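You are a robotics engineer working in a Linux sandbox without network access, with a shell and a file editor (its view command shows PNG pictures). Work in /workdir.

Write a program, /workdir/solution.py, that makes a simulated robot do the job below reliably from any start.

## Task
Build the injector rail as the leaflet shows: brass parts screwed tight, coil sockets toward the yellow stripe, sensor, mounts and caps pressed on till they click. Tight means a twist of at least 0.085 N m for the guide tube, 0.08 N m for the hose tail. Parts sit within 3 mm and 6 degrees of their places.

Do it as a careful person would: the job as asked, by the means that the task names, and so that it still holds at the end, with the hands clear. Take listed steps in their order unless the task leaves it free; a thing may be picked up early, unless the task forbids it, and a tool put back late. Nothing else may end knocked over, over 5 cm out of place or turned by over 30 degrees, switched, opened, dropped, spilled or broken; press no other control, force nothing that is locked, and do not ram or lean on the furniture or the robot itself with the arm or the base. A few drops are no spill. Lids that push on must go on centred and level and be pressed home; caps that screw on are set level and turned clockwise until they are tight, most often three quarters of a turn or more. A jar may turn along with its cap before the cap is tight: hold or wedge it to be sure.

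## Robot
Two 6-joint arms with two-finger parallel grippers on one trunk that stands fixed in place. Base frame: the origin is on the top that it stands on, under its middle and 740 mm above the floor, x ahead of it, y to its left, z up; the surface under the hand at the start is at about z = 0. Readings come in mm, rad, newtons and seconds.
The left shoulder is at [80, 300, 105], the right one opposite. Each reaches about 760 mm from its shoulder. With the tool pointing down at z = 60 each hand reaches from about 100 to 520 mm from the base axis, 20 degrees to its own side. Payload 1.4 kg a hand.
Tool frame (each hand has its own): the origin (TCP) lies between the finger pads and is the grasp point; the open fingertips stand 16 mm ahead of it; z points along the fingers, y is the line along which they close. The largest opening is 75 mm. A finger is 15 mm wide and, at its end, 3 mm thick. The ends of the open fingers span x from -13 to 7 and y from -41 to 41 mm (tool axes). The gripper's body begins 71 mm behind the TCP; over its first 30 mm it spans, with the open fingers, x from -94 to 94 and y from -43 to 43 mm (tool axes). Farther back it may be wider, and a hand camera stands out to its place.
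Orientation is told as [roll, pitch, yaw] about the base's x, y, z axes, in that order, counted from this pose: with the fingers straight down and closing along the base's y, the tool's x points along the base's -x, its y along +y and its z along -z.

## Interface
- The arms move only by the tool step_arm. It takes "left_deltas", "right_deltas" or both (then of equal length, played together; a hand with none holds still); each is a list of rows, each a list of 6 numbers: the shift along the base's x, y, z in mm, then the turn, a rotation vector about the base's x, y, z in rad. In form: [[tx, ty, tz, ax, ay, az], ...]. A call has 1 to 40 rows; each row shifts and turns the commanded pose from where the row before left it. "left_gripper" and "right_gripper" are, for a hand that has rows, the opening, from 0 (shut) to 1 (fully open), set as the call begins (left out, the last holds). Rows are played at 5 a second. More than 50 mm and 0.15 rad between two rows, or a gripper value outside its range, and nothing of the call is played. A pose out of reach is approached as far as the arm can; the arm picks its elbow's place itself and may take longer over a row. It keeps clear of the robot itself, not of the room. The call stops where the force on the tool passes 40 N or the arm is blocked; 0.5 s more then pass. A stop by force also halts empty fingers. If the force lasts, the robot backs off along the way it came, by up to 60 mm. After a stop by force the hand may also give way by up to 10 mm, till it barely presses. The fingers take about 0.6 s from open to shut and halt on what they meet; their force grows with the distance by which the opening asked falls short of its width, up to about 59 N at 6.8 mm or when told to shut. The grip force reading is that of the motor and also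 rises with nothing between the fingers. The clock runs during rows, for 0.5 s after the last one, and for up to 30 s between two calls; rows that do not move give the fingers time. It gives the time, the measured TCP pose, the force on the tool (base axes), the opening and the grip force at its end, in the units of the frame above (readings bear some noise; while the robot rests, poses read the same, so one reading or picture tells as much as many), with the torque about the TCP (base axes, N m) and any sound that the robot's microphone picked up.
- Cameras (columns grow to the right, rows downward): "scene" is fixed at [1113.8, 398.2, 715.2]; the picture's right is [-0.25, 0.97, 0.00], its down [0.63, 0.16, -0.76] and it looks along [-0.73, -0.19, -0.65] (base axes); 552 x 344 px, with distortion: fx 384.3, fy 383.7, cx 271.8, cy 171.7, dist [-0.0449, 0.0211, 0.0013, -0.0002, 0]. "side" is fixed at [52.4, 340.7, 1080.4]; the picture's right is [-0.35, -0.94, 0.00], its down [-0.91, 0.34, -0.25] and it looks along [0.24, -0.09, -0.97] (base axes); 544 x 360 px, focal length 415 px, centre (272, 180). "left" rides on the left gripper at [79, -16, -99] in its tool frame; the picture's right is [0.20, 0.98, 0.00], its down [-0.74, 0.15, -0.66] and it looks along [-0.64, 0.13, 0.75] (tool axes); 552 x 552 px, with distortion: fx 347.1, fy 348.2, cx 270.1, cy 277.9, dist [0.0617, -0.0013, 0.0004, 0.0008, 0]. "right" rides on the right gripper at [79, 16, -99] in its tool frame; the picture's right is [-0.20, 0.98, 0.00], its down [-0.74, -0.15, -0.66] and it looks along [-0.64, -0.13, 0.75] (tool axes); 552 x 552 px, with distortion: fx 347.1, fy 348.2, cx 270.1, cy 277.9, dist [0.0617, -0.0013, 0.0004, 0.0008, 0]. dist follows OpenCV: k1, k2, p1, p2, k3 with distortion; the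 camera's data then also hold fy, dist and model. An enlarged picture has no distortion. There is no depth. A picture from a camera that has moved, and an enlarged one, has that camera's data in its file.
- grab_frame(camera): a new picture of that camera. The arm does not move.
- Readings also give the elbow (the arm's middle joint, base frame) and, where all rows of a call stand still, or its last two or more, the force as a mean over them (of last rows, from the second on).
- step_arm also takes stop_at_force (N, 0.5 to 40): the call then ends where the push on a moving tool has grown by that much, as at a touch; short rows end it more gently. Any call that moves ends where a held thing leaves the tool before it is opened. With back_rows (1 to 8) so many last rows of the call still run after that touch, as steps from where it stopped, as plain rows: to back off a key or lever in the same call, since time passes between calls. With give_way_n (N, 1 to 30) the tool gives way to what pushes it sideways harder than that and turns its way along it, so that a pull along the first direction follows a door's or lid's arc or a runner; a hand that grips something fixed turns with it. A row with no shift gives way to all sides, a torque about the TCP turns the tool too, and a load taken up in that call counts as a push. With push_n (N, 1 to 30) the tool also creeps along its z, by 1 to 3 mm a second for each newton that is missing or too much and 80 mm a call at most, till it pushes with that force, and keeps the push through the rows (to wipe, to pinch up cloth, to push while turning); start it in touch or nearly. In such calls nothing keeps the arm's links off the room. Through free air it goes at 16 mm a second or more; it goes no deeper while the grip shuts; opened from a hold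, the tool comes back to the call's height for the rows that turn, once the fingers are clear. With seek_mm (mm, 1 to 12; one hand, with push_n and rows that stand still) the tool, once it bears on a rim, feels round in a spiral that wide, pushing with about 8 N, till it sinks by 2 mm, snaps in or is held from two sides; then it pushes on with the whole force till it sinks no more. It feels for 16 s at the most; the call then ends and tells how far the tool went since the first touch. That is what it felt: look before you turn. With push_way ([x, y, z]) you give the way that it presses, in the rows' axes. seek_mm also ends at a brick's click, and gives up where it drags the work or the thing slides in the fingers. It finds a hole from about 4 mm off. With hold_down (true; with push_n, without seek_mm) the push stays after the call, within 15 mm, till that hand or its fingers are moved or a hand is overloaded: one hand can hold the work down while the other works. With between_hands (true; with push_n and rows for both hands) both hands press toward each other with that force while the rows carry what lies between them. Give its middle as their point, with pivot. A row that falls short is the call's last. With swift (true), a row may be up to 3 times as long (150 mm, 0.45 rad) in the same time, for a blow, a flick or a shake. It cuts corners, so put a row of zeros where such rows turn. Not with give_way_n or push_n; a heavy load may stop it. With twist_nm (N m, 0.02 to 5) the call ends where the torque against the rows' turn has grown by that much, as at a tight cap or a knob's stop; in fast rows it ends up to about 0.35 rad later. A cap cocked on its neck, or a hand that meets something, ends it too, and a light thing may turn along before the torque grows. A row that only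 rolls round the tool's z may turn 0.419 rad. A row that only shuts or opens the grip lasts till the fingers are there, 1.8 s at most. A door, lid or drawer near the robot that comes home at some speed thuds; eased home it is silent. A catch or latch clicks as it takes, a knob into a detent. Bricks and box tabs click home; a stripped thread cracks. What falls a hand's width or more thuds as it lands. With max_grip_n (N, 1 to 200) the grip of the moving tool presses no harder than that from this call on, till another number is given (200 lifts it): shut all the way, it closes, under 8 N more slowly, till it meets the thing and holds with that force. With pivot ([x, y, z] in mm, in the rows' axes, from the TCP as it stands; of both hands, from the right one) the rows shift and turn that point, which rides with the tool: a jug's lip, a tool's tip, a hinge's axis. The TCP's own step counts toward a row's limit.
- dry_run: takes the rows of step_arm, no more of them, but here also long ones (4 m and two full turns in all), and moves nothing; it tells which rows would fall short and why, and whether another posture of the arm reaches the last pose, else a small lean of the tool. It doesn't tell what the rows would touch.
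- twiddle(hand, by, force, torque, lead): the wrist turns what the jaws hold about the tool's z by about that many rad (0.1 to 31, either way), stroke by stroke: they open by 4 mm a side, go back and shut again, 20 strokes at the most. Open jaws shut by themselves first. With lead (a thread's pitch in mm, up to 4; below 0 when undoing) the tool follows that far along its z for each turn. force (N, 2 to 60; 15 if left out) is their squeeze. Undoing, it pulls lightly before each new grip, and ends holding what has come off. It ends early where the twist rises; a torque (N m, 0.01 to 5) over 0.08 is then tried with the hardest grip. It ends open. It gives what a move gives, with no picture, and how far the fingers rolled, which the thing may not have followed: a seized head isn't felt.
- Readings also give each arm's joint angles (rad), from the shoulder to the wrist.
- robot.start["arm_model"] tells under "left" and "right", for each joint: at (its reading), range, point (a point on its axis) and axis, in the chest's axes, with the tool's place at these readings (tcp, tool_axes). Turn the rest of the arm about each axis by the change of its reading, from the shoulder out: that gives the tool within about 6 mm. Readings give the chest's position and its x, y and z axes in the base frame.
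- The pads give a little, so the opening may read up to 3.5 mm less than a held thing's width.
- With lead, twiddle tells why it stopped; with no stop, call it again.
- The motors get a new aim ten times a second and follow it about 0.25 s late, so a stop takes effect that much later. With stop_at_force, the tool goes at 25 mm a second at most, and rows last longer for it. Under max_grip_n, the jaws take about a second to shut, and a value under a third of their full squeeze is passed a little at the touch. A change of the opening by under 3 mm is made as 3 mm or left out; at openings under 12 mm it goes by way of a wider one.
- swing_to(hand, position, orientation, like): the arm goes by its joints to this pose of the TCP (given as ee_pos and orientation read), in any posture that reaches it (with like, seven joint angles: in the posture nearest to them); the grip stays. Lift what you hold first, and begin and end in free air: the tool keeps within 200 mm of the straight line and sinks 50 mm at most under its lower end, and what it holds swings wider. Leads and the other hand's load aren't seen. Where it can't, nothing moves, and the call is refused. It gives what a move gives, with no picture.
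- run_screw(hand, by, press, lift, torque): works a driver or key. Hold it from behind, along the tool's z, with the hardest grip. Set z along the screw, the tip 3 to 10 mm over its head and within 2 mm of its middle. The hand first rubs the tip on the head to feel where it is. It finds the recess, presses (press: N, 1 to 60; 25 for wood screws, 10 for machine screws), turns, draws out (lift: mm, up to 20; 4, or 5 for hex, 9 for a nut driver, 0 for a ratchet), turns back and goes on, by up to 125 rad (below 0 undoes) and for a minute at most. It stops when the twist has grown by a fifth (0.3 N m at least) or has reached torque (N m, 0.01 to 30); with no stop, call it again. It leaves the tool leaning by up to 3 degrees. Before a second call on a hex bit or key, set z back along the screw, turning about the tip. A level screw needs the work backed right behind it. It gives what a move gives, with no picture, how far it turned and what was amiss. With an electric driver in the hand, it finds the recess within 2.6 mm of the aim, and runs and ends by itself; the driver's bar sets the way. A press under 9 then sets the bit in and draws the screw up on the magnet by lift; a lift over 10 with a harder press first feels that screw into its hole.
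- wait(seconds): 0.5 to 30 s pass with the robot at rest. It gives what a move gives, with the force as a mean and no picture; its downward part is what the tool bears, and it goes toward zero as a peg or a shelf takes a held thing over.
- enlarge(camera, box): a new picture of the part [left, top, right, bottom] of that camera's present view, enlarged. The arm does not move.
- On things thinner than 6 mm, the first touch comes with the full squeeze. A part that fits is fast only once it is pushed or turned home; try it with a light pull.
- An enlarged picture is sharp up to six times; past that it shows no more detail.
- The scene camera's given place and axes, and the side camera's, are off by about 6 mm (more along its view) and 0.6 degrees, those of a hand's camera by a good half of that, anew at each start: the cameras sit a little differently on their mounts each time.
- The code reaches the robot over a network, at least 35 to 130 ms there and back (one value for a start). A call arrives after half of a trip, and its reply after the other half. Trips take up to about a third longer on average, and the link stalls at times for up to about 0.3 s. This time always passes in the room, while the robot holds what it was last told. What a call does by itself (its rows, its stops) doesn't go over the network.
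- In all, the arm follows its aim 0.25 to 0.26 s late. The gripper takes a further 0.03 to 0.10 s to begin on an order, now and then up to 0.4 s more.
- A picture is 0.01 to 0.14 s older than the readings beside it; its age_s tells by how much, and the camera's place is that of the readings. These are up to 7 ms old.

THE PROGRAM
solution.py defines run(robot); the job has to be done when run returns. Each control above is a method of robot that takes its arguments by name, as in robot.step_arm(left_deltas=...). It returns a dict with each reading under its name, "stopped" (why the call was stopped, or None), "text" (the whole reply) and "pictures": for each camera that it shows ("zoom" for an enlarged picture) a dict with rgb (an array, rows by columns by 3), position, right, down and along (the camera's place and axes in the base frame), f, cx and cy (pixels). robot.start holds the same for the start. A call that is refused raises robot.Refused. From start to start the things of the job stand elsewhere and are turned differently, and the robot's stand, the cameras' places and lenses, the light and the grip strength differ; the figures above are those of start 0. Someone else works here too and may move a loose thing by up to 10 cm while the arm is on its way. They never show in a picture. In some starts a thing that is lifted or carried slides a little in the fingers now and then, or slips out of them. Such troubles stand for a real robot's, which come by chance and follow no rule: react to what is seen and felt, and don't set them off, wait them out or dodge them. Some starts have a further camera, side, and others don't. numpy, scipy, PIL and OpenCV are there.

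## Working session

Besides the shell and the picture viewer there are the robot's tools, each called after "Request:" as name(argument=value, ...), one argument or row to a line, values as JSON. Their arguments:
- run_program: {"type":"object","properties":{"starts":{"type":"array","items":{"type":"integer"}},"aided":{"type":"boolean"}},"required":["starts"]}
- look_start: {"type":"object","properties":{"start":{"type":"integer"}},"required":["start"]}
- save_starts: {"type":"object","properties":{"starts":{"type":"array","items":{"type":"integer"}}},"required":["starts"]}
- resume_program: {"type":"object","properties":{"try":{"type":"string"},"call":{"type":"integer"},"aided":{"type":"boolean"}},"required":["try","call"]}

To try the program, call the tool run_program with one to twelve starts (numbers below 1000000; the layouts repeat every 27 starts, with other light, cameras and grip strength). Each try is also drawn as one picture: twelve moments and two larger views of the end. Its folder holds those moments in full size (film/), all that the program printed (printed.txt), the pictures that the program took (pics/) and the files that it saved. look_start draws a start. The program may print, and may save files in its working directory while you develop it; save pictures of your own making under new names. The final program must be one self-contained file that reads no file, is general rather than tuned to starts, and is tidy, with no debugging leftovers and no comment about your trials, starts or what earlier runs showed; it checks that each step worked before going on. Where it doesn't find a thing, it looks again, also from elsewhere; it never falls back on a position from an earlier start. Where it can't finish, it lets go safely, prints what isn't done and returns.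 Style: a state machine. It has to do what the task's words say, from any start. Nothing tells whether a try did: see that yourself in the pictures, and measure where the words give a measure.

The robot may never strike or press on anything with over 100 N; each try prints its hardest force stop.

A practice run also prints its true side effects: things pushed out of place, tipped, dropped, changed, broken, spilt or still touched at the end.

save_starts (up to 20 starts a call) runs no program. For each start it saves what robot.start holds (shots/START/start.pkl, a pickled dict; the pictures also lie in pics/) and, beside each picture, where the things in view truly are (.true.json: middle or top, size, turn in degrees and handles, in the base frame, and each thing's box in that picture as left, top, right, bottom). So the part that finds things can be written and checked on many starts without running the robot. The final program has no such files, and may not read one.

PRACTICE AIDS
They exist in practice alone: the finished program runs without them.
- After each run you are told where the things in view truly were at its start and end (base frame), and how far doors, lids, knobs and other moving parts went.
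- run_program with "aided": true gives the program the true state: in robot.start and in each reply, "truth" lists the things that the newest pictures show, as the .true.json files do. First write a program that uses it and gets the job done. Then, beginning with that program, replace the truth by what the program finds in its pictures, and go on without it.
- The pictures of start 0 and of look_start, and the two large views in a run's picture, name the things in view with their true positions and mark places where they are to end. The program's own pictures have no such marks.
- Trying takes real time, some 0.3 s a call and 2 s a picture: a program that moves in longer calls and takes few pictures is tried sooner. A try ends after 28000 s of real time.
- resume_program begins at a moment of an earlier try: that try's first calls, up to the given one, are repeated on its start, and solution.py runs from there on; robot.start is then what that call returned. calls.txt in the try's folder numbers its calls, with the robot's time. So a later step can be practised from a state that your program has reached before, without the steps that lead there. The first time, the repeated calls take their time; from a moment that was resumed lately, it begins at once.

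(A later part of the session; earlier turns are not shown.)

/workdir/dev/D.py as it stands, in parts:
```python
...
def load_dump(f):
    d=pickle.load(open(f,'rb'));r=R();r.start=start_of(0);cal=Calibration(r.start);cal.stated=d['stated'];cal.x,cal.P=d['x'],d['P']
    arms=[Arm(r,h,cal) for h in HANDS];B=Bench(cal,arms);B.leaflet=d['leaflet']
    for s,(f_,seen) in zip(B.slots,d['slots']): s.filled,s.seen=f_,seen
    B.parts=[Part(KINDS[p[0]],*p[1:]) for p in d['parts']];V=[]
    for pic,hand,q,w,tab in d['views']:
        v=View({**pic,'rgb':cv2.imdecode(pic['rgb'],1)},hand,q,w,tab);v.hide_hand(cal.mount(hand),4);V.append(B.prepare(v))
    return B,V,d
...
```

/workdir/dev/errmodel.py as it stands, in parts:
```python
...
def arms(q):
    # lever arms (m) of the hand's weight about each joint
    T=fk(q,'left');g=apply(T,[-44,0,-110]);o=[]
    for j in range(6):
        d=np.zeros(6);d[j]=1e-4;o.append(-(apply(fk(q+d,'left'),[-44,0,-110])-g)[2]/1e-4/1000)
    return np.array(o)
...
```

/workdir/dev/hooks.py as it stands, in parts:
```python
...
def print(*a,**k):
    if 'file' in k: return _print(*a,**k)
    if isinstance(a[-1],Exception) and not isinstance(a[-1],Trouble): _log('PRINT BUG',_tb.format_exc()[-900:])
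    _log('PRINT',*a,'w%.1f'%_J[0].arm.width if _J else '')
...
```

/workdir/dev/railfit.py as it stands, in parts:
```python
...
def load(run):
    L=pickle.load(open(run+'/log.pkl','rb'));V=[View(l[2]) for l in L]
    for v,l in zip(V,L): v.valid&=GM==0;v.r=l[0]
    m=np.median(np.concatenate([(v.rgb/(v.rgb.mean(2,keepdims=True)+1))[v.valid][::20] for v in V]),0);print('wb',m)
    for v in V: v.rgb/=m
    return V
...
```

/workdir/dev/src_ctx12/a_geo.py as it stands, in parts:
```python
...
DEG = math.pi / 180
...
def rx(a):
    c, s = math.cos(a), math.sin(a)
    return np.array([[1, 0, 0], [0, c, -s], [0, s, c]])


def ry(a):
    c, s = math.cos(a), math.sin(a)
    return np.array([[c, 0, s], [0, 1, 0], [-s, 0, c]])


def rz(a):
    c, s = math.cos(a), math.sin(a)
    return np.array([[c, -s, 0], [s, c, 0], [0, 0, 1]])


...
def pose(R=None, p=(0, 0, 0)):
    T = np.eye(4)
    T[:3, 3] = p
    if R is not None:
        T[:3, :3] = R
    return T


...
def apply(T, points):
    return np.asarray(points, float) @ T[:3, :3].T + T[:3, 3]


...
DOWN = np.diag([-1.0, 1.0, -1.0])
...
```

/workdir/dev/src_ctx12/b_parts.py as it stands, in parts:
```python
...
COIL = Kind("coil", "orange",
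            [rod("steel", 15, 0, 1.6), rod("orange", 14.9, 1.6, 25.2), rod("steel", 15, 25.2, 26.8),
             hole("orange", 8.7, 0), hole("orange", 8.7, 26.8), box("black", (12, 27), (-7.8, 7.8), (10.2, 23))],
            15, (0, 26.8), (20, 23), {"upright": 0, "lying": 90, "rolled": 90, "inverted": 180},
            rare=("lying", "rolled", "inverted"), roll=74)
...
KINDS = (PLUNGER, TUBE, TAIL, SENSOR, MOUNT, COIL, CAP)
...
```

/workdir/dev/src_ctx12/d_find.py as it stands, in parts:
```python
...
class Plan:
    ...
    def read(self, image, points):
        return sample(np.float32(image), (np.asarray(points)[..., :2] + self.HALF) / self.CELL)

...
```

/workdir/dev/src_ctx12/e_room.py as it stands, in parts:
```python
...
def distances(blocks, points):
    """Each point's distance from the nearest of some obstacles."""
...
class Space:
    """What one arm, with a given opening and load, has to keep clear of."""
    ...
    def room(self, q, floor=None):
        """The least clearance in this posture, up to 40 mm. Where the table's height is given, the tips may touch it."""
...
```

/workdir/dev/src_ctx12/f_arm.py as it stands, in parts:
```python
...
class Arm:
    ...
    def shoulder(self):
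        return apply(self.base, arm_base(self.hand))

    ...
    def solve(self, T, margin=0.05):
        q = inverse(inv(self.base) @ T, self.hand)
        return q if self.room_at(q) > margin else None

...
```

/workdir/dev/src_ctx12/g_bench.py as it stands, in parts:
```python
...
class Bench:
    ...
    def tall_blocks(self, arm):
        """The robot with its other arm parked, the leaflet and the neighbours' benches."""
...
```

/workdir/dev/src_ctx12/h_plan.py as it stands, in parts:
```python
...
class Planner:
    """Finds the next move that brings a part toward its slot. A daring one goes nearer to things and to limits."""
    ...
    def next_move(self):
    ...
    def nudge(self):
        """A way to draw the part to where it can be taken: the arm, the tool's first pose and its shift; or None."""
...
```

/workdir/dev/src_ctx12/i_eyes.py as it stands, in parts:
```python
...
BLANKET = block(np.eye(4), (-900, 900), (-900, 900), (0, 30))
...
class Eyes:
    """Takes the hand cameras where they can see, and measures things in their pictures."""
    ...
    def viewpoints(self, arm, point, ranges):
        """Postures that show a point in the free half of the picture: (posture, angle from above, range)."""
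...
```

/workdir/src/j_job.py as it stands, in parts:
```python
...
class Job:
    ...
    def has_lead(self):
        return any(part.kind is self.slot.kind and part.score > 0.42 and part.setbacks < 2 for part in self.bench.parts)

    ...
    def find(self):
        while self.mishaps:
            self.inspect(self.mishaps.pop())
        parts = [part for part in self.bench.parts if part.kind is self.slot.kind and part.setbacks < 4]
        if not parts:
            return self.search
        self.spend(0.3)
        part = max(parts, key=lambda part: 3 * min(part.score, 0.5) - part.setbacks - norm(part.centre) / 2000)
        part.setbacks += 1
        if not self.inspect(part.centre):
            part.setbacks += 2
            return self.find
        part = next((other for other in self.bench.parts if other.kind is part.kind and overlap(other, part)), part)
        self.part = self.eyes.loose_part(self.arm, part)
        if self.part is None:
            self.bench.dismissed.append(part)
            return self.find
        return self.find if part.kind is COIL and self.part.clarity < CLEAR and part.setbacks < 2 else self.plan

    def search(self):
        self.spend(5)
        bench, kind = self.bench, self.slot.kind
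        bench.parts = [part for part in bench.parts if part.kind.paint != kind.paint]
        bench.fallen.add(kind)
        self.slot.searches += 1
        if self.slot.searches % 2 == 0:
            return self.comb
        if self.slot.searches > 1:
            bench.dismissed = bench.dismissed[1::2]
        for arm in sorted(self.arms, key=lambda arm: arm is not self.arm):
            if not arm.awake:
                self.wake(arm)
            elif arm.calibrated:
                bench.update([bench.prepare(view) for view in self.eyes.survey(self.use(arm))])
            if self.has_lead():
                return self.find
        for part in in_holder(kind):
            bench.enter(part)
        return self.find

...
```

```bash
cd /workdir; cat src/d_find.py | sed -n 1,175p; cat dev/L.py dev/D.py
```

```text
# ------------------------------------------------------------- finding parts

class Plan:
    """A map of the bench, drawn from views: where each paint shows, and small sharp shapes."""

    PAINTS = ("brass", "blue", "green", "orange", "black")
    CELL, HALF = 2.0, 540.0

    def __init__(self, views):
        cell = self.CELL
        size = (round(2 * self.HALF / cell),) * 2
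        sums, self.seen = np.zeros((len(self.PAINTS) + 2, *size), np.float32), np.zeros(size, np.float32)
        for view in views:
            to_camera = inv(view.camera) @ shift(-self.HALF, -self.HALF, 11)
            lens = np.array([[view.f, 0, view.centre[0]], [0, view.f, view.centre[1]], [0, 0, 1]])
            H = lens @ (to_camera[:3, [0, 1, 3]] * [cell, cell, 1])

            def laid_flat(image):
                return cv2.warpPerspective(np.float32(image), H, size, flags=cv2.INTER_LINEAR | cv2.WARP_INVERSE_MAP,
                                           borderMode=cv2.BORDER_REPLICATE)
            uv = np.stack(np.meshgrid(*(np.linspace(0, n - 1, 24) for n in view.size)), -1)
            steep = cv2.resize(np.maximum(-(view.rays(uv) @ view.camera[2, :3]), 0), view.size)
            ahead = np.add.outer(H[2, 1] * np.arange(size[1]), H[2, 0] * np.arange(size[0])) + H[2, 2] > 0
            weight = np.pad(np.where(view.open & (steep > 0.4), steep ** 4, 0)[1:-1, 1:-1], 1)
            weight = laid_flat(weight) * ahead
            blur = max(0.4, 0.4 * cell * view.f / view.camera[2, 3])
            logs = laid_flat(cv2.GaussianBlur(view.logs, (0, 0), blur))
            paper = np.clip(logs @ np.float32([7.1, -6.9, 0.1]), -1.0, 1.0)
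            logs -= cv2.resize(cv2.medianBlur(np.uint8(np.clip(logs[::4, ::4].mean(2) * 80 + 160, 0, 255)), 13)
                               / 80 - 2, size)[..., None].astype(np.float32)
            dx, dy = (cv2.Sobel(logs @ CONTRAST, -1, *d) / 8 for d in ((1, 0), (0, 1)))
            inner = cv2.erode(np.uint8(weight > 0), np.ones((5, 5)))
            xx, xy, yy = (cv2.GaussianBlur(p.sum(2) * inner, (0, 0), 5 / cell) for p in (dx * dx, dx * dy, dy * dy))
            sharp = np.sqrt(np.maximum((xx + yy) / 2 - np.hypot((xx - yy) / 2, xy), 0))
            sums += np.array([*map(shades(logs).get, self.PAINTS), sharp, paper]) * weight
            self.seen += weight
        self.maps = dict(zip((*self.PAINTS, "steel", "paper"), sums / (self.seen + 0.01)))

    def read(self, image, points):
        return sample(np.float32(image), (np.asarray(points)[..., :2] + self.HALF) / self.CELL)

    def peaks(self, paint, floor):
        """Places where a paint is thickest, best first."""
        image = self.maps[paint]
        if paint != "steel":
            image = cv2.GaussianBlur(image, (0, 0), (8 if paint in ("brass", "orange") else 5) / self.CELL)
        top = cv2.dilate(image, np.ones((2 * round(11 / self.CELL) + 1,) * 2))
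        rows, columns = np.nonzero((image >= top) & (image > floor))
        return [np.array([columns[i], rows[i]]) * self.CELL - self.HALF for i in np.argsort(-image[rows, columns])]

    def best_place(self, image, points, judge, xs, ys, yaws):
        """The place of a pattern of points on a map that a judge of the values there likes best."""
        centres, best = np.array(list(itertools.product(xs, ys)), float), (-np.inf, None)
        for yaw in np.array(yaws) * DEG:
            score = judge(self.read(image, centres[:, None] + np.array(points) @ rz(yaw)[:2, :2].T))
            if score.max() > best[0]:
                best = (score.max(), flat(*centres[score.argmax()], yaw))
        return best

    def leaflet(self):
        """The place of the middle of the leaflet's lower edge; its x points away from the reader."""
        pairs = [((d, y), (-d, y)) for y in range(-200, 201, 20) for d in (8, 18)]
        pairs += [((d, s * 200), (d, s * 240)) for s in (1, -1) for d in range(10, 50, 6)]
        score, place = self.best_place(self.maps["paper"], np.reshape(pairs, (-1, 2)),
                                       lambda v: np.minimum(v[:, ::2] - v[:, 1::2], 0.4).mean(1),
                                       range(120, 380, 4), range(-160, 161, 8), range(-30, 31, 2))
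        return place if score > 0.1 else None


def leaflet_fit(views, place):
    """How sharply some views show the lower edge and the sides of a leaflet in some place."""
    T, total = place @ pose(ry(30 * DEG)), 0.0
    edges = [((0, y, z), (0, y, z + 60)) for y in (-210, 210) for z in (5, 65, 125)]
    edges += [((0, y, 2), (0, y + 100, 2)) for y in (-200, -100, 0, 100)]
    points = apply(T, np.array([np.linspace(*edge, 12) for edge in edges]))
    for view in views:
        near = apply(inv(view.camera), points)
        uv = view.pixels(near)
        across = (uv[:, -1:] - uv[:, :1])[..., ::-1] * [1, -1]
        across *= 3 / (np.linalg.norm(across, axis=2, keepdims=True) + 1e-9)
        step = (sample(view.logs, uv + across) - sample(view.logs, uv - across)) @ CONTRAST
        shown = view.sees(uv) & (near[..., 2] > 50)
        total += np.minimum(np.linalg.norm(np.median(step * shown[..., None], axis=1), axis=1), 0.25).sum()
    return total


def directed(kind, stance):
    """Whether it matters how a part is turned on the table."""
    return stance in LYING or kind is COIL


class Part:
    """A loose part.

    place: a frame on the ground under its middle; score: how well the pictures matched; seen_from: from how far.
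    """

    def __init__(self, kind, stance, place, score=1.0, seen_from=200.0):
        self.kind, self.stance, self.place, self.score, self.seen_from = kind, stance, place, score, seen_from
        self.setbacks = self.clarity = 0
        self.pose = place @ kind.stances[stance]
        self.centre = apply(self.pose, (0, 0, kind.length / 2))


def in_holder(kind):
    """The parts of some kind that could stand in the holder's rings."""
    ys, z = {PLUNGER: (RING_YS[:4], 4), SENSOR: (RING_YS[4:], 5)}.get(kind, ([], 0))
    return [Part(kind, "upright", shift(RING_X, y, z), 0.42) for y in ys]


def over_holder(part):
    return abs(part.centre[0] - RING_X) < part.kind.radius + 8 and abs(part.centre[1] - RING_YS[2]) < 108


def plausible(part):
    """A part as it was seen, or standing in the holder if it was seen there; None if it can't be there."""
    if not over_holder(part):
        return part
    for standing in in_holder(part.kind):
        if abs(standing.centre[1] - part.centre[1]) < 15:
            return Part(part.kind, "upright", standing.place, part.score, part.seen_from)
    return None


def edge_field(logs):
    """Edges as vectors of twice their angle, so that it doesn't matter which side is the brighter."""
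    dx, dy = (cv2.Sobel(logs @ CONTRAST, -1, *d) / 8 for d in ((1, 0), (0, 1)))
    a, b = (dx * dx - dy * dy).sum(2), 2 * (dx * dy).sum(2)
    size = np.hypot(a, b) + 1e-9
    return [c * np.minimum(np.sqrt(size) / 0.07, 1) / size for c in (a, b)]


class Patch:
    """The piece of a view around a point of the table, at one pixel a millimetre."""

    HALF = 36

    def __init__(self, view, point, reach):
        self.view, self.point, self.reach = view, np.array(point, float), round(reach)
        self.to_camera = inv(view.camera)
        place = apply(self.to_camera, self.point + 10 * UP)
        self.uv, self.scale = view.pixels(place), view.f / max(place[2], 20)
        steps = np.arange(-self.HALF - self.reach, self.HALF + self.reach + 1) * self.scale
        uv = self.uv + np.stack(np.meshgrid(steps, steps), -1)
        shown = np.float32(view.sees(uv, view.open))
        logs = sample(cv2.blur(view.logs, (round(self.scale) | 1,) * 2), uv)
        if shown.any():
            logs -= np.median(logs.mean(2)[shown > 0])
        self.shades = {paint: shade * shown for paint, shade in shades(logs).items()}
        self.edges = [e * shown for e in edge_field(logs)]

    def spots(self, T, points):
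        return (self.view.pixels(apply(T, points)) - self.uv) / self.scale + self.HALF

    def colour_score(self, model, T):
        labels = np.full((2 * self.HALF + 1,) * 2, 255, np.uint8)
        for k in np.argsort(-np.linalg.norm(apply(T, model.centres), axis=1)):
            cv2.fillConvexPoly(labels, cv2.convexHull(np.int32(self.spots(T, model.corners[k]) * 8)), int(k), shift=3)
        around = cv2.dilate(np.uint8(labels < 255), np.ones((9, 9))) * (labels == 255)
        score, area = 0.0, 0.0
        for paint in self.shades.keys() & set(model.paints):
            own = np.float32(np.isin(labels, np.flatnonzero(model.paints == paint)))
            pattern = own - around * min(1.0, 2 * own.sum() / (around.sum() + 1))
            score = score + cv2.matchTemplate(self.shades[paint], np.float32(pattern), cv2.TM_CCORR)
            area += own.sum()
        return score / (area + 1) if "red" in model.paints else score / max(area, 200)

    def edge_score(self, model, T):
        outline = Outline(self.view, model, T)
        u, v = np.clip(np.rint(self.spots(T, outline.points)), 0, 2 * self.HALF).astype(int).T
        x, y = outline.normals.T
        score = 0.0
        for field, part in zip(self.edges, (x * x - y * y, 2 * x * y)):
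            pattern = np.zeros((2 * self.HALF + 1,) * 2, np.float32)
            np.add.at(pattern, (v, u), part * outline.weight)
import glob,pickle,time,sys,json
for _f in sorted(glob.glob(__import__('os').environ.get('SRC','/workdir/src')+'/[a-x]_*.py')): exec(compile(open(_f).read(),_f,'exec'))
np.set_printoptions(precision=2,suppress=True,linewidth=170)
def start_of(s): return pickle.load(open(f'/workdir/shots/{s}/start.pkl','rb'))
def load_survey(s,run=None):
    L=pickle.load(open(glob.glob(f'/workdir/runs/{run or "*"}_start{s}/log.pkl')[0],'rb'))
    if len(L[0])==3: L=[('left',l[0],None,l[2]) for l in L]
    cal=Calibration(start_of(s));tc={h:table_colour([l[3] for l in L if l[0]==h]) for h in set(l[0] for l in L)};V=[]
    for h,r,_,p in L:
        v=View(p,h,inverse(read_pose(r,h),h),r[h+'_gripper_width'],tc[h]);v.hide_hand(cal.mount(h),6);v.r=r;V.append(v)
    return V,cal
def drawfit(v,fit,k=1,im=None):
    if im is None: im=cv2.resize(np.clip(v.rgb*(.6+.4*v.valid[...,None]),0,255),None,fx=k,fy=k,interpolation=cv2.INTER_CUBIC).clip(0,255).astype('u1')
    if fit is not None and hasattr(fit,'outline'):
        for u,e,st in zip(v.pixels(apply(fit.pose,fit.outline.points)),fit.miss,fit.strength):
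            cv2.circle(im,tuple(np.int32((u+.5)*k)),1 if k>1 else 0,(0,255,0) if abs(e)<1 and st>.3 else (255,0,0) if st>.3 else (255,0,255),-1)
    return im
def sheet(ims,n,path='/tmp/a.png'):
    h=max(i.shape[0] for i in ims);w=max(i.shape[1] for i in ims)
    ims=[cv2.copyMakeBorder(i,0,h-i.shape[0],0,w-i.shape[1],0) for i in ims]
    while len(ims)%n: ims.append(ims[0]*0)
    cv2.imwrite(path,np.vstack([np.hstack(ims[i:i+n]) for i in range(0,len(ims),n)])[...,::-1])
def label(im,t):
    im=np.ascontiguousarray(im);cv2.putText(im,t,(3,13),0,.42,(0,0,0),3);cv2.putText(im,t,(3,13),0,.42,(255,255,0),1);return im
exec(open('/workdir/dev/L.py').read())
class R: pass
def load_dump(f):
    d=pickle.load(open(f,'rb'));r=R();r.start=start_of(0);cal=Calibration(r.start);cal.stated=d['stated'];cal.x,cal.P=d['x'],d['P']
    arms=[Arm(r,h,cal) for h in HANDS];B=Bench(cal,arms);B.leaflet=d['leaflet']
    for s,(f_,seen) in zip(B.slots,d['slots']): s.filled,s.seen=f_,seen
    B.parts=[Part(KINDS[p[0]],*p[1:]) for p in d['parts']];V=[]
    for pic,hand,q,w,tab in d['views']:
        v=View({**pic,'rgb':cv2.imdecode(pic['rgb'],1)},hand,q,w,tab);v.hide_hand(cal.mount(hand),4);V.append(B.prepare(v))
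    return B,V,d
def crop(v,p,half=45,size=180):
    pl=apply(inv(v.camera),p);c=v.pixels(pl);h=half*v.f/pl[2];k=size/2/h
    im=cv2.warpAffine(np.clip(v.rgb,0,255).astype('u1'),np.float32([[k,0,-(c[0]-h)*k],[0,k,-(c[1]-h)*k]]),(size,size),flags=cv2.INTER_CUBIC)
    return im,lambda P:(v.pixels(apply(inv(v.camera),P))-c+h)*k
def drawpart(v,im,to,part,col=(0,255,0)):
    o=Outline(v,part.kind.model,inv(v.camera)@part.pose)
    for u in to(apply(part.pose,o.points)): cv2.circle(im,tuple(np.int32(u+.5)),0,col,-1)
```

```bash
cd /workdir; ls dev; cat dev/far6.py | head -50; ls runs/039_start129 | grep d_16
```

```text
D.py
L.py
audit.py
benches.pkl
cal007.pkl
cal1.py
cal2.py
cal3.py
cal4.py
clicks.py
coilset.py
det1.py
det2.py
dims.py
dims2.py
dims3.py
dims4.py
dr.py
drop.py
dry1.py
dry2.py
dry3.py
dry4.py
dryrows.pkl
ed.py
err2.pkl
err2.py
err3.py
errdata.pkl
errfit.py
errmodel.py
exp_cal.py
exp_cal2.py
exp_env.py
exp_fric.py
exp_press.py
exp_straight.py
exp_survey.py
far1.py
far2.py
far3.py
far4.py
far5.py
far6.py
hold1.py
hold2.py
hold3.py
hooks.py
ins.py
inv.py
kin0.py
layouts.pkl
leaf.py
leaf2.py
leaf3.py
leaf4.py
lean1.py
lg.sh
maps
maps1.py
missed.py
mkbench.py
mock.py
nudge.py
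plan1.py
plan2.py
plan3.py
plan4.py
plot_fric.py
railfit.py
railfit2.pkl
rec1.py
rec2.py
rej.py
rej2.py
rej3.py
res1.py
res2.py
resume.py
resume.txt
rp.py
seeks.py
sh.py
short.py
sol_A.py
sol_B.py
sol_C.py
src_A
src_C
src_ctx10
src_ctx11
src_ctx12
src_ctx5
src_ctx7
src_ctx8a
st3.py
st4.py
stats.py
stats2.py
stiff.py
tight.py
top.py
vis0.py
x1.py
x2.py
x3.py
x4.py
x5.py
x6.py
exec(open('/workdir/dev/D.py').read())
for f in ('036_start3/d_0226_loose','036_start3/d_0272_loose','036_start30/d_0226_loose','036_start30/d_0262_loose','036_start30/d_0295_loose'):
    B,V,d=load_dump(f'runs/{f}.pkl');v=V[0];v.open=v.inside;k,st,place=d['extra'];p=Part(KINDS[k],st,place)
    r=recognise(v,p,B.guises('steel'),[(m,inv(v.camera)@T) for m,T in B.fixtures()],32);print(f,r and (r.stance,r.centre-p.centre,r.score))
B,V,d=load_dump('runs/036_start3/d_0153_update1.pkl');arms=B.arms
for a in arms: a.awake=a.calibrated=True
B.parts=[p for p in B.parts if not(p.kind is PLUNGER and p.centre[1]<-300)];cap=next(p for p in B.parts if p.kind is CAP and p.centre[1]<-260)
for st,xy,yaw,c in (('upright',(31,-346),0,1),('upright',(31,-346),0,0),('lying',(31,-323),100,0),('lying',(38,-328),80,0),('lying',(28,-326),60,0),('lying',(40,-290),90,0)):
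    if not c: B.forget(cap)
    p=Part(PLUNGER,st,flat(*xy,yaw*DEG));B.parts.append(p);t0=time.time();P=Planner(B,arms,p,B.slots[0],True);n=P.nudge();h=None if n else P.hindrance();B.forget(p)
    print(st,xy,'%.0fs'%(time.time()-t0),n and (n[0].hand,apply(n[1],(0,0,16))-p.place[:3,3],n[1][:3,2],n[2]),h and (h.kind.name,h.centre))
d_1600_update1.pkl
d_1603_update1.pkl
d_1606_update1.pkl
d_1609_update1.pkl
d_1614_update1.pkl
d_1618_update1.pkl
d_1620_update1.pkl
d_1624_update1.pkl
d_1629_update1.pkl
d_1635_update1.pkl
d_1639_update1.pkl
d_1641_update1.pkl
d_1661_update8.pkl
d_1665_update1.pkl
d_1670_update1.pkl
d_1675_update1.pkl
d_1677_update1.pkl
d_1695_update8.pkl
d_1699_update1.pkl
```

```bash
cd /workdir; cat dev/mkbench.py; echo ----; cat dev/plan4.py; echo ----; cat dev/drop.py; echo ----; cat dev/mock.py | head -60; python - <<'EOF'
import pickle
L=pickle.load(open('/workdir/dev/layouts.pkl','rb'));print(type(L),len(L));k=list(L)[0] if isinstance(L,dict) else 0;print(k,str(L[k])[:600])
EOF
```

```text
exec(open('/workdir/dev/D.py').read())
import os
F='/workdir/dev/benches.pkl';out=pickle.load(open(F,'rb')) if os.path.exists(F) else {}
for f in sorted(sum([glob.glob('runs/%s_start*/d_00*_update1[0-9].pkl'%r) for r in sys.argv[1:]],[])):
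    s=int(f.split('/')[1][9:]);B,V,d=load_dump(f);B.find_leaflet(V);B.parts=[];B.update([B.prepare(v) for v in V])
    out[s]=dict(x=d['x'],P=d['P'],leaflet=B.leaflet,parts=[(KINDS.index(p.kind),p.stance,p.place,p.score,p.seen_from) for p in B.parts])
    print(s,"".join(str(sum(p.kind is k and p.score>.42 for p in B.parts)) for k in KINDS),len(B.parts),end='; ',flush=True)
pickle.dump(out,open(F,'wb'))
----
import sys;_a=sys.argv[1:];sys.argv=sys.argv[:1]
exec(open('/workdir/dev/plan1.py').read().split("if __name__")[0])
from scipy.optimize import minimize
np.set_printoptions(precision=0)
def comps(sp,q):
    T, links = sp.base @ forward(q, sp.hand), link_balls(q, sp.hand);links[:, :3] = apply(sp.base, links[:, :3])
    points, radii = apply(T, sp.balls[:, :3]), sp.balls[:, 3];above = (points[:, 2] - radii)[sp.balls[:, 2] < -20]
    return np.array([above.min(),(distances(sp.blocks, points) - radii).min(),(distances(sp.blocks, links[3:, :3]) - links[3:, 3]).min()])
rng=np.random.default_rng(0)
for s in map(int,_a):
    B,arms=bench_of(s)
    need={k:sum(x.kind is k for x in B.slots) for k in KINDS}
    B.parts=[p for k in KINDS for p in sorted([p for p in B.parts if p.kind is k],key=lambda p:-p.score)[:need[k]]]
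    for p in B.parts:
        slot=next(x for x in B.slots if x.kind is p.kind);a=min(arms,key=lambda a:norm(p.centre-a.shoulder));r=norm((p.centre-a.shoulder)[:2])
        if r<690 : continue
        P=Planner(B,arms,p,slot,4);res=[];out=math.atan2(*(p.centre-a.shoulder)[1::-1]);w=2*p.kind.radius+12;sp=Space(a,P.blocks[a],w)
        for _ in range(40000):
            spin=rng.uniform(-70,70);tilt=rng.uniform(40,75);pad=rng.uniform(11,14);h=rng.uniform(.15,.85)*p.kind.length
            M=rz(out+rng.uniform(-.15,.15))@ry(-tilt*DEG)@rz(spin*DEG)@DOWN
            T=pose(M,apply(p.pose,(0,0,h)))@shift(z=-pad)
            lift=max(0,2.5-apply(T,TIP_CORNERS*[1,w/2,1])[:,2].min());T=shift(z=lift)@T
            if lift>5: continue
            q=a.solve(T,.02)
            if q is None: continue
            res.append((*comps(sp,q),spin,tilt,math.asin(M[2,1])/DEG,pad,h,lift,a.room_at(q)*100))
        res=np.array(res).reshape(-1,10);ok=res[res[:,:3].min(1)>2]
        print(s,p.kind.name,p.stance,'r%d'%r,p.centre,'leaflet',B.leaflet[:2,3],'ik',len(res),'ok',len(ok),'  table hand arm spin tilt lean pad h lift jr')
        for x in (ok[np.argsort(np.abs(ok[:,5]))] if len(ok) else res[np.argsort(-res[:,:3].min(1))])[:4]: print('    ',x)
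----

# ---- recovery test (aided practice only): the hand tips the part and lets go of it
_DROPPED=[];_OTHERS=[];_RNG=np.random.default_rng()
def _setup(job):
    if 'truth' not in job.robot.start: return
    B=job.bench
    for s in B.slots: s.needs=None;s.done=s.kind not in(COIL,CAP)
    c=[s for s in B.slots if s.kind is COIL];p=[s for s in B.slots if s.kind is CAP]
    B.slots[12:]=[c[0],p[0],c[1],p[1],c[2],p[2],c[3],p[3]]
    enter=B.enter
    def _enter(part):
        enter(part)
        if any(k is part.kind and norm((c-part.centre)[:2])<22 for k,c in _OTHERS): part.setbacks=9
    B.enter=_enter
    def align(self):
        arm=self.arm
        if self.slot in _DROPPED:
            _log('RECOVERED',self.slot.kind.name);self.slot.done=True;self.aimed=None;raise Trouble('recovered')
        if not any(s.kind is self.slot.kind for s in _DROPPED):
            for q in B.parts:
                if q.kind is self.slot.kind: _OTHERS.append((q.kind,q.centre));q.setbacks=9
        _DROPPED.append(self.slot);T0=arm.pose
        for a in [(150,130,-130,110,-110,90,-90,70,-70,55,-55),(90,-90,70,-70,55,-55)][_RNG.integers(2)]:
            c=apply(T0@self.held,(0,0,8));ok=False
            for dz,yaw in itertools.product((10,50),(0,90,-90,45,-45)):
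                q=arm.solve(shift(z=dz)@pose(rz(yaw*DEG)@turn(T0[:3,1]*a*DEG),c)@shift(*-c)@T0,.03)
                if q is not None and Space(arm,B.blocks(arm)+[BLANKET],arm.width).room(q)>3: ok=self.eyes.try_travel(arm,q,load=load_balls(self.part.kind,self.held))
                if ok: break
            if ok: break
        _log('DROP',self.slot.kind.name,a,ok);arm.grip(arm.width+16);arm.grip(0);self.aimed=None;self.part.setbacks=0
        raise Trouble('test drop')
    Job.align=align
    cs=Job.choose_slot;fd=Job.find
    Job.find=lambda self:self.finish if _T[0]>430 else fd(self)
    def _tl(self,r,arm,part,*a): _log('     truth',*_truth(job,(r or part).centre,20))
    _wrap(Eyes,'loose_part',_tl)
----
"""Kinematic smoke test of the job logic: perfect arms, vision replaced by the map."""
import sys;_args=sys.argv[1:];sys.argv=sys.argv[:1]
exec(open('/workdir/dev/plan1.py').read().split("if __name__")[0])
import traceback
class Mock:
    class Refused(Exception): pass
    def __init__(s,start): s.start=start;s.T={h:read_pose(start,h) for h in HANDS};s.w={h:75. for h in HANDS};s.t=0;s.n=0;s.job=None
    def reading(s,text='',stopped=None):
        r={'text':text,'stopped':stopped,'t':s.t}
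        for h in HANDS:
            M=s.T[h][:3,:3]@DOWN
            r.update({h+'_ee_pos':s.T[h][:3,3].copy(),h+'_orientation':[math.atan2(M[2,1],M[2,2]),-math.asin(M[2,0]),math.atan2(M[1,0],M[0,0])],h+'_gripper_width':s.w[h],h+'_contact_force':np.zeros(3),h+'_gripper_force':20})
        return r
    def dry_run(s,**k): return {'text':''}
    def step_arm(s,**k):
        s.n+=1;j=s.job;text=''
        for h in HANDS:
            rows=k.get(h+'_deltas')
            if rows is None: continue
            assert 1<=len(rows)<=40
            if h+'_gripper' in k:
                s.w[h]=75*k[h+'_gripper']
                if s.w[h]==0 and j.slot and s.state in('pick','screw','turn_coil'): s.w[h]=(grip_width(j.part.kind,j.held) if s.state=='pick' else 2*j.slot.kind.radius)-1
            for r in rows:
                assert norm(r[:3])<=50 and norm(r[3:])<=.15
                s.T[h]=pose(turn(r[3:])@s.T[h][:3,:3],s.T[h][:3,3]+r[:3]);s.t+=.2
                if joint_room(inverse(s.T[h],h))<-.02: print('   beyond limits',s.state,inverse(s.T[h],h))
            if 'push_n' in k and s.state=='insert': s.T[h][:3,3]+=np.array(k['push_way'])*(j.foot()[2]-j.slot.rest)
            if 'push_n' in k and s.state=='press': text='heard: snap'
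        s.t+=.6
        return s.reading(text)
_det=Space.detour
def _d(self,a,b,*x):
    r=_det(self,a,b,*x);print('   detour',self.hand,a,b,r and len(r),'%.0f %.0f'%(self.room(a),self.room(b)));return r
Space.detour=_d
def mock(s,verbose=False):
    B,_=bench_of(s);r=Mock(start_of(0));j=r.job=Job(r)
    j.calibration.x,j.calibration.P=B.calibration.x,B.calibration.P;j.bench.leaflet=B.leaflet
    need={k:sum(x.kind is k for x in B.slots) for k in KINDS}
    true=[p for k in KINDS for p in sorted([p for p in B.parts if p.kind is k],key=lambda p:-p.score)[:need[k]]];j.bench.parts=list(true)
    for a in j.arms: a.table=np.ones(3)*128
    E=j.eyes;E.look=lambda arm,o=():(None,None);E.loose_part=lambda arm,p:(p if p.score!=0.42 else j.bench.forget(p));E.held_part=lambda arm,k,h,v=None:h
    E.seated_part=lambda arm,slot:slot.pose@pose(rz(.1*(slot.kind is COIL and slot.effort<4)))
    forgot=[];f0=j.bench.forget
    def forget(p): f0(p);forgot[:]=[p]
    j.bench.forget=forget
    j.bench.update=lambda v:None;j.bench.prepare=lambda v:v
    def survey(arm):
        j.eyes.travel(arm,survey_posture(arm.hand,0.),0);return []
    E.survey=survey
    def calibrate(arm): arm.calibrated=True;return []
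    E.calibrate=calibrate
    def start():
        for arm in j.arms: arm.follow([arm.q,np.array([arm.q[0],-0.1,1.45,1.45,0,0])],0)
        j.arms[1].follow([j.arms[1].q,park_posture('right')]);j.arms[1].parked=True;j.arms[0].calibrated=j.arms[0].awake=True;return j.choose_slot
    state=start;t0=time.time();hist=[]
    while state:
        r.state=state.__name__;hist.append(r.state)
        if verbose: print(r.state,j.slot and j.slot.kind.name)
        try: state=state()
<class 'dict'> 29
0 [{'name': 'plunger', 'centre': [505.0, 112.0, 13.0], 'size': [12.0, 12.0, 26.0], 'yaw': -59.0, 'tilt': 0, 'foot_top_z': [0.0, 26.0]}, {'name': 'injector coil', 'centre': [173.0, 92.0, 14.0], 'size': [30.0, 42.0, 27.0], 'yaw': 153.0, 'tilt': 0, 'foot_top_z': [0.0, 27.0]}, {'name': 'plunger', 'centre': [476.0, -133.0, 13.0], 'size': [12.0, 12.0, 26.0], 'yaw': -12.0, 'tilt': 0, 'foot_top_z': [0.0, 26.0]}, {'name': 'injector coil', 'centre': [428.0, 80.0, 14.0], 'size': [30.0, 42.0, 27.0], 'yaw': 104.0, 'tilt': 0, 'foot_top_z': [0.0, 27.0]}, {'name': 'plunger', 'centre': [406.0, 149.0, 13.0], 'siz
```

```bash
cd /workdir; cat dev/plan1.py | head -30; sed -n 60,100p dev/mock.py; python - <<'EOF'
import pickle
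L=pickle.load(open('/workdir/dev/benches.pkl','rb'));print(sorted(L))
EOF
```

```text
exec(open('/workdir/dev/L.py').read())
class R: pass
def bench_of(s):
    r=R();r.start=start_of(0);cal=Calibration(r.start);arms=[Arm(r,h,cal) for h in HANDS];B=Bench(cal,arms)
    for a in arms:
        T=forward(np.array([.5*SIDE[a.hand],-.6,1.9,1.45,0,0]),a.hand);M=T[:3,:3]@DOWN
        a.reading={a.hand+'_ee_pos':T[:3,3],a.hand+'_orientation':[math.atan2(M[2,1],M[2,2]),-math.asin(M[2,0]),math.atan2(M[1,0],M[0,0])]}
    D=pickle.load(open('/workdir/dev/benches.pkl','rb'))
    if s in D:
        d=D[s];cal.x,cal.P,B.leaflet=d['x'],d['P'],d['leaflet'];B.parts=[Part(KINDS[p[0]],*p[1:]) for p in d['parts']];return B,arms
    cal.x,cal.P,B.leaflet,parts=pickle.load(open(f'/workdir/dev/maps/{s}.pkl','rb'));B.parts=[Part(KINDS[k],st,p,sc) for k,st,p,sc in parts]
    return B,arms
if __name__=='__main__':
  for s in map(int,sys.argv[1:]):
    B,arms=bench_of(s);out=[];t00=time.time();n=[sum(p.kind is k for p in B.parts) for k in KINDS]
    need={k:sum(x.kind is k for x in B.slots) for k in KINDS}
    B.parts=[p for k in KINDS for p in sorted([p for p in B.parts if p.kind is k],key=lambda p:-p.score)[:need[k]]]
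    for slot in B.slots:
        C=[p for p in B.parts if p.kind is slot.kind]
        if not C: out.append('none');slot.filled=True;continue
        part=C[0];t0=time.time();tx=''
        for _ in range(5):
            m=Planner(B,arms[:1],part,slot,False).next_move() or Planner(B,arms,part,slot,False).next_move() or Planner(B,arms[:1],part,slot,True).next_move() or Planner(B,arms,part,slot,True).next_move()
            B.forget(part)
            if not m: tx+='FAIL(r%d)'%min(norm((part.centre-a.shoulder)[:2]) for a in arms);break
            tx+=m.arm.hand[0]+('%d'%m.cost)
            if m.into: break
            part=m.result;B.parts.append(part);tx+=part.stance[0].upper()
        slot.filled=True;out.append(slot.kind.name[:2]+':'+tx+('[%ds]'%(time.time()-t0) if time.time()-t0>6 else ''))
    import re
        try: state=state()
        except Trouble as e: print('  ',s,r.state,j.slot and j.slot.kind.name,'Trouble:',e,j.part and (j.part.stance,j.part.centre));state=j.put_back
    print(s,''.join('.#'[x.done] for x in j.bench.slots),'robot %ds calls %d picks %d cpu %ds'%(r.t,r.n,hist.count('pick'),time.time()-t0),'right' if j.arms[1].calibrated else '',flush=True)
_fy=Job.free_yaws
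def _f(self,z,w,*a):
    r=_fy(self,z,w,*a);lean=math.acos(-self.slant[2,2])/DEG
    if lean>1: print("   lean",self.slot.kind.name,self.slot.pose[1,3],self.arm.hand,round(lean),len(r),"sweep %.1f"%widest_sweep(list(r))[1])
    return r
Job.free_yaws=_f
for s in _args: mock(int(s))
[0, 1, 5, 6, 7, 8, 9, 10, 11, 12, 13, 14, 15, 16, 17, 18, 19, 20, 21, 22, 23, 24, 25, 26, 81, 82, 83, 84, 85, 86, 87, 88, 89, 90, 91, 92]
```

```bash
cd /workdir; cat > dev/near1.py <<'EOF'
exec(open('/workdir/dev/D.py').read())
B,V,d=load_dump('runs/039_start129/d_1661_update8.pkl');arms=B.arms;E=Eyes(B)
for a in arms: a.awake=a.calibrated=True;a.reading={**a.reading,a.hand+'_gripper_width':0}
coil=next(p for p in B.parts if p.kind is COIL);print(coil.centre,arms[0].shoulder)
for a in arms:
    print(a.hand,[len(list(E.viewpoints(a,coil.centre,r))) for r in ((210,270),(340,420,500))])
slot=B.slots[15]
for g in (arms[:1],arms):
  for daring in (False,True):
    t=time.time();m=Planner(B,g,coil,slot,daring).next_move();print(len(g),daring,m and (m.arm.hand,m.cost,m.tilt/DEG,m.result and m.result.centre),'%.0fs'%(time.time()-t))
for g in (arms[:1],arms):
    t=time.time();n=Planner(B,g,coil,slot,True).nudge();print(len(g),n and (n[0].hand,apply(n[1],(0,0,16))-coil.place[:3,3],n[1][:3,2],n[2]),'%.0fs'%(time.time()-t))
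EOF
python dev/near1.py
```

```text
[-187.22   66.21   13.48] [-265.09   87.23  104.55]
left [0, 0]
right [9, 12]
1 False ('left', np.float64(21.468856993121705), -29.999999999999996, array([-60.  , 240.  ,  13.48])) 1s
1 True ('left', np.float64(20.641752059505222), -14.999999999999998, array([-60.  , 240.  ,  13.48])) 1s
2 False ('left', np.float64(21.468856993121705), -29.999999999999996, array([-60.  , 240.  ,  13.48])) 1s
2 True ('left', np.float64(20.641752059505222), -14.999999999999998, array([-60.  , 240.  ,  13.48])) 1s
1 ('left', array([-14.83,  25.69,   3.  ]), array([-0.46,  0.11, -0.88]), array([ 20.  , -34.64,   0.  ])) 29s
2 ('left', array([-14.83,  25.69,   3.  ]), array([-0.46,  0.11, -0.88]), array([ 20.  , -34.64,   0.  ])) 29s
```

```bash
cd /workdir; cat > dev/near2.py <<'EOF'
exec(open('/workdir/dev/D.py').read())
B,V,d=load_dump('runs/039_start129/d_1661_update8.pkl');arms=B.arms;E=Eyes(B);B.parts=[]
for a in arms: a.awake=a.calibrated=True;a.reading={**a.reading,a.hand+'_gripper_width':30}
def vp(arm,point,ranges,tilts,rays):
    blocks, mount = B.blocks(arm), B.calibration.mount(arm.hand)
    space, tall = Space(arm, blocks + [BLANKET], arm.width), B.tall_blocks(arm)
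    out = math.atan2(*(point - arm.shoulder)[1::-1]);n=0
    for tilt, lean, roll, distance,r in itertools.product(tilts, (0, 22, -22, 44, -44),(0, 35, -35, 70, -70, 105, -105), ranges,rays):
        R = rz(out) @ ry(-tilt * DEG) @ rx(lean * DEG) @ rz(roll * DEG) @ DOWN
        ray = R @ mount[:3, :3] @ r
        q = arm.solve(pose(R, point - ray * distance - R @ mount[:3, 3]), 0.08) if ray[2] < -0.5 else None
        sight = point - np.outer(np.arange(30, distance, 20), ray)
        n+= q is not None and distances(tall, sight).min() > 15 and space.room(q) > 18
    return n
a=arms[0];r0=[(0,-.33,.944)]
for ang in (-110,-90,-45,0,60,110):
    row=[]
    for r in (62,75,90,110,140):
        p=np.array([*(a.shoulder[:2]+r*np.array([math.cos(ang*DEG),math.sin(ang*DEG)])),10])
        row.append('%d/%d/%d/%d'%(vp(a,p,(210,270),(-20,-5,10,25,40),r0),vp(a,p,(210,270),(-50,-35),r0),vp(a,p,(175,),(-35,-20,-5,10),r0),vp(arms[1],p,(210,270,340,420,500),(-20,-5,10,25,40),r0)))
    print(ang,*row)
EOF
python dev/near2.py
```

```text
-110 0/0/0/31 0/0/0/29 2/0/0/27 6/0/4/24 19/0/10/25
-90 0/0/0/33 0/0/0/32 2/0/0/30 8/0/3/33 25/0/10/35
-45 0/0/0/30 0/0/1/37 4/0/7/43 12/0/13/45 31/0/24/58
0 0/0/0/7 0/0/2/17 3/0/8/19 13/0/13/20 37/0/23/23
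60 0/0/0/0 0/0/0/0 3/0/0/1 12/0/7/1 36/0/23/3
110 0/0/0/0 0/0/1/0 1/0/4/0 8/0/10/0 28/0/24/0
```

```bash
cd /workdir; python - <<'EOF'
p='src/j_job.py'; s=open(p).read()
s=s.replace("""            part.setbacks += 2
            return self.find
        part = next(""","""            self.part = part
            return self.plan if part.score > 0.5 else self.find
        part = next(""")
s=s.replace("""            if self.has_lead():
                return self.find
        for part in in_holder""","""            if self.has_lead() and self.slot.searches == 1:
                return self.find
        for part in in_holder""")
open(p,'w').write(s)
EOF
W=200 dev/lg.sh 039 125 1625 1700; python - <<'EOF'
exec(open('/workdir/dev/L.py').read())
D=pickle.load(open('/workdir/dev/benches.pkl','rb'))
seen={}
for s,d in D.items(): seen[s%27]=d
np.set_printoptions(precision=0)
for s,d in sorted(seen.items()): print(s,d['x'][-3:]*[1,1,57.3],end='; ')
print()
for k,kind in enumerate(KINDS):
    P=np.array([p[2][:2,3] for d in seen.values() for p in d['parts'] if p[0]==k and p[3]>.5])
    st=[p[1] for d in seen.values() for p in d['parts'] if p[0]==k and p[3]>.5]
    print(kind.name,len(P),np.percentile(P[:,0],[0,5,50,95,100]),np.percentile(P[:,1],[0,5,50,95,100]),{x:st.count(x) for x in set(st)})
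EOF
```

```text
1635.0 CHECK #898 coil -63
1635.0 seated coil p[-0.8 -0. -2. ] ax[-0.4 0.3 57.3] yaw -1.2 sup 0.71 len 84
1635.0 FIND #900 coil -21
1638.4 look REJ sup 0.85 len 51 sur 2.4
1638.4 loose coil upright [-112.7 213.7 13.5] sup 0.83 upright d[ 0.9 1.7 -2.3] z-2.3 dyaw 1
1638.4 PLAN #903 
1638.4 plan coil upright [-111.9 215.4 11.2] score 0.83 left cost 5.1 tilt -0 open 60 -> slot
1638.4 APPROACH #903 
1644.2 loose coil upright [-111.9 215.4 11.2] sup 0.71 upright d[-0.7 -1.6 -0.9] z-3.2 dyaw 1
1644.2 PICK #907 
1646.6 #909 step_arm {} F [1.1 0.9 0.9] M [ 4. 3. -5.] w 60.1 tcp [166.6 357.6 52.8] | left hand out of reach, approached as far as the arm can: row 1 (row 1: the arm would meet the robot's body; shor
1646.6 PRINT Trouble: something is in the way under the hand w60.1
1646.6 PUT_BACK #909 
1646.6 BACK_OFF #909 
1647.6 FIND #910 coil -21
1650.3 look no rail
1650.3 loose coil upright [167.3 184.2 13.5] sup 0.87 upright d[ 2.9 -0.2 -3.8] z-3.8 dyaw 4
1650.3 PLAN #913 
1650.3 plan coil upright [170.2 184. 9.7] score 0.87 left cost 4.7 tilt -0 open 60 -> slot
1650.3 APPROACH #913 
1654.4 loose coil upright [170.2 184. 9.7] sup 0.66 upright d[-2.6 1.3 1.7] z-2.1 dyaw 1
1654.4 PICK #915 
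1661.0 held ['0.75', '0.76'] w41.1 was p[-0.5 6. 29. ] ax[ 0.2 -0. -57.3] now p[-1.4 5.8 28.7] ax[ 1.2 -0.3 -57.3]
1661.0 amend cost 1.9 tilt -1 -> slot
1661.0 ALIGN #921 
1669.5 held ['0.71', '0.71'] w41.1 was p[-1.4 5.8 28.7] ax[ 1.2 -0.3 -57.3] now p[-1.3 5.8 28.4] ax[ 1.4 -0.4 -57.3]
1671.5 foot [ 0.5 0.1 38.9] ax [0.2 0.2]
1671.5 INSERT #927 
1673.5 #928 step_arm {'push_n': 3} F [ 0.6 -0.2 0. ] M [4. 5. 1.] w 41.1 tcp [272.7 134.1 99.5] | 
1675.4 #929 step_arm {'push_n': 3} F [ 3.3 -3.4 1.7] M [4. 5. 4.] w 41.1 tcp [272.5 134.3 81. ] | 
1677.4 #930 step_arm {'push_n': 3} F [ 2.5 -1.7 4.5] M [-13. 0. 1.] w 41.1 tcp [272.8 133.9 76.5] | 
1677.4 foot [ 0.6 -0.3 -0.5] ax [-0.2 0.6]
1677.4 LET_GO #930 
1681.0 CHECK #933 coil -21
1681.0 seated coil p[0.1 0. 0.8] ax[ 0.6 -1. 57.3] yaw -0.4 sup 0.81 len 113
1681.0 FIND #935 coil 21
1686.1 look no rail
1686.1 loose coil upright [ 24.9 389.5 13.5] sup 0.79 upright d[ 0.1 1.8 -1.9] z-1.9 dyaw 7
1686.1 PLAN #938 
1686.1 plan coil upright [ 25. 391.2 11.6] score 0.79 left cost 4.3 tilt -0 open 48 -> slot
1686.1 APPROACH #938 
1689.4 loose coil upright [ 25. 391.2 11.6] sup 0.64 upright d[ 0.9 -1.7 -1. ] z-2.9 dyaw 0
1689.4 PICK #940 
1696.1 held ['0.61', '0.60'] w28.9 was p[-0.3 -0. 29. ] ax[ 0.2 0. -57.3] now p[-1.1 -0.2 28.1] ax[ 0.8 -0.1 -57.3]
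1696.1 amend cost 4.1 tilt -1 -> slot
1696.1 ALIGN #946 
0 [303. 141.  -3.]; 1 [380. 344.  -6.]; 2 [295. 371.   6.]; 3 [425. -27.  83.]; 4 [325. 419.   0.]; 5 [317. 429.   3.]; 6 [361. 232.  -1.]; 7 [333. 164.  -4.]; 8 [328. 204.   0.]; 9 [327. 414.  -4.]; 10 [325. 360.  -4.]; 11 [318. 294.  -1.]; 12 [350. 369.  -2.]; 13 [333. 436.   4.]; 14 [305. 326.  -3.]; 15 [360. 335.  -2.]; 16 [337. 245.   4.]; 17 [278. 149.  -1.]; 18 [327. 300.   6.]; 19 [368. 355.  -1.]; 20 [329. 383.   2.]; 21 [330. 231.   4.]; 22 [346. 167. -41.]; 23 [384. 314.  -4.]; 24 [292. 412.   6.]; 25 [334. 187.   2.]; 26 [339. 180.   0.]; 
plunger 87 [-222. -171.   86.  200.  244.] [-451. -384. -149.   47.  189.] {'upright': 86, 'lying': 1}
guide tube 107 [-253. -192.   33.  253.  355.] [-96. -40. 192. 369. 403.] {'lying': 107}
hose tail 27 [-244. -211.   81.  193.  234.] [-432. -409. -237.  -29.   -3.] {'lying': 27}
sensor 26 [-248. -174.   47.  120.  139.] [-417. -409. -221.  -86.  -52.] {'lying': 26}
mount 54 [-226. -174.   92.  228.  348.] [-478. -437. -222.  -52.   63.] {'lying': 54}
coil 106 [-212. -143.   94.  203.  297.] [-109.  -43.  191.  404.  447.] {'upright': 106}
cap 111 [-352. -204.   81.  200.  274.] [-429. -401. -197.   47.  310.] {'upright': 111}
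```

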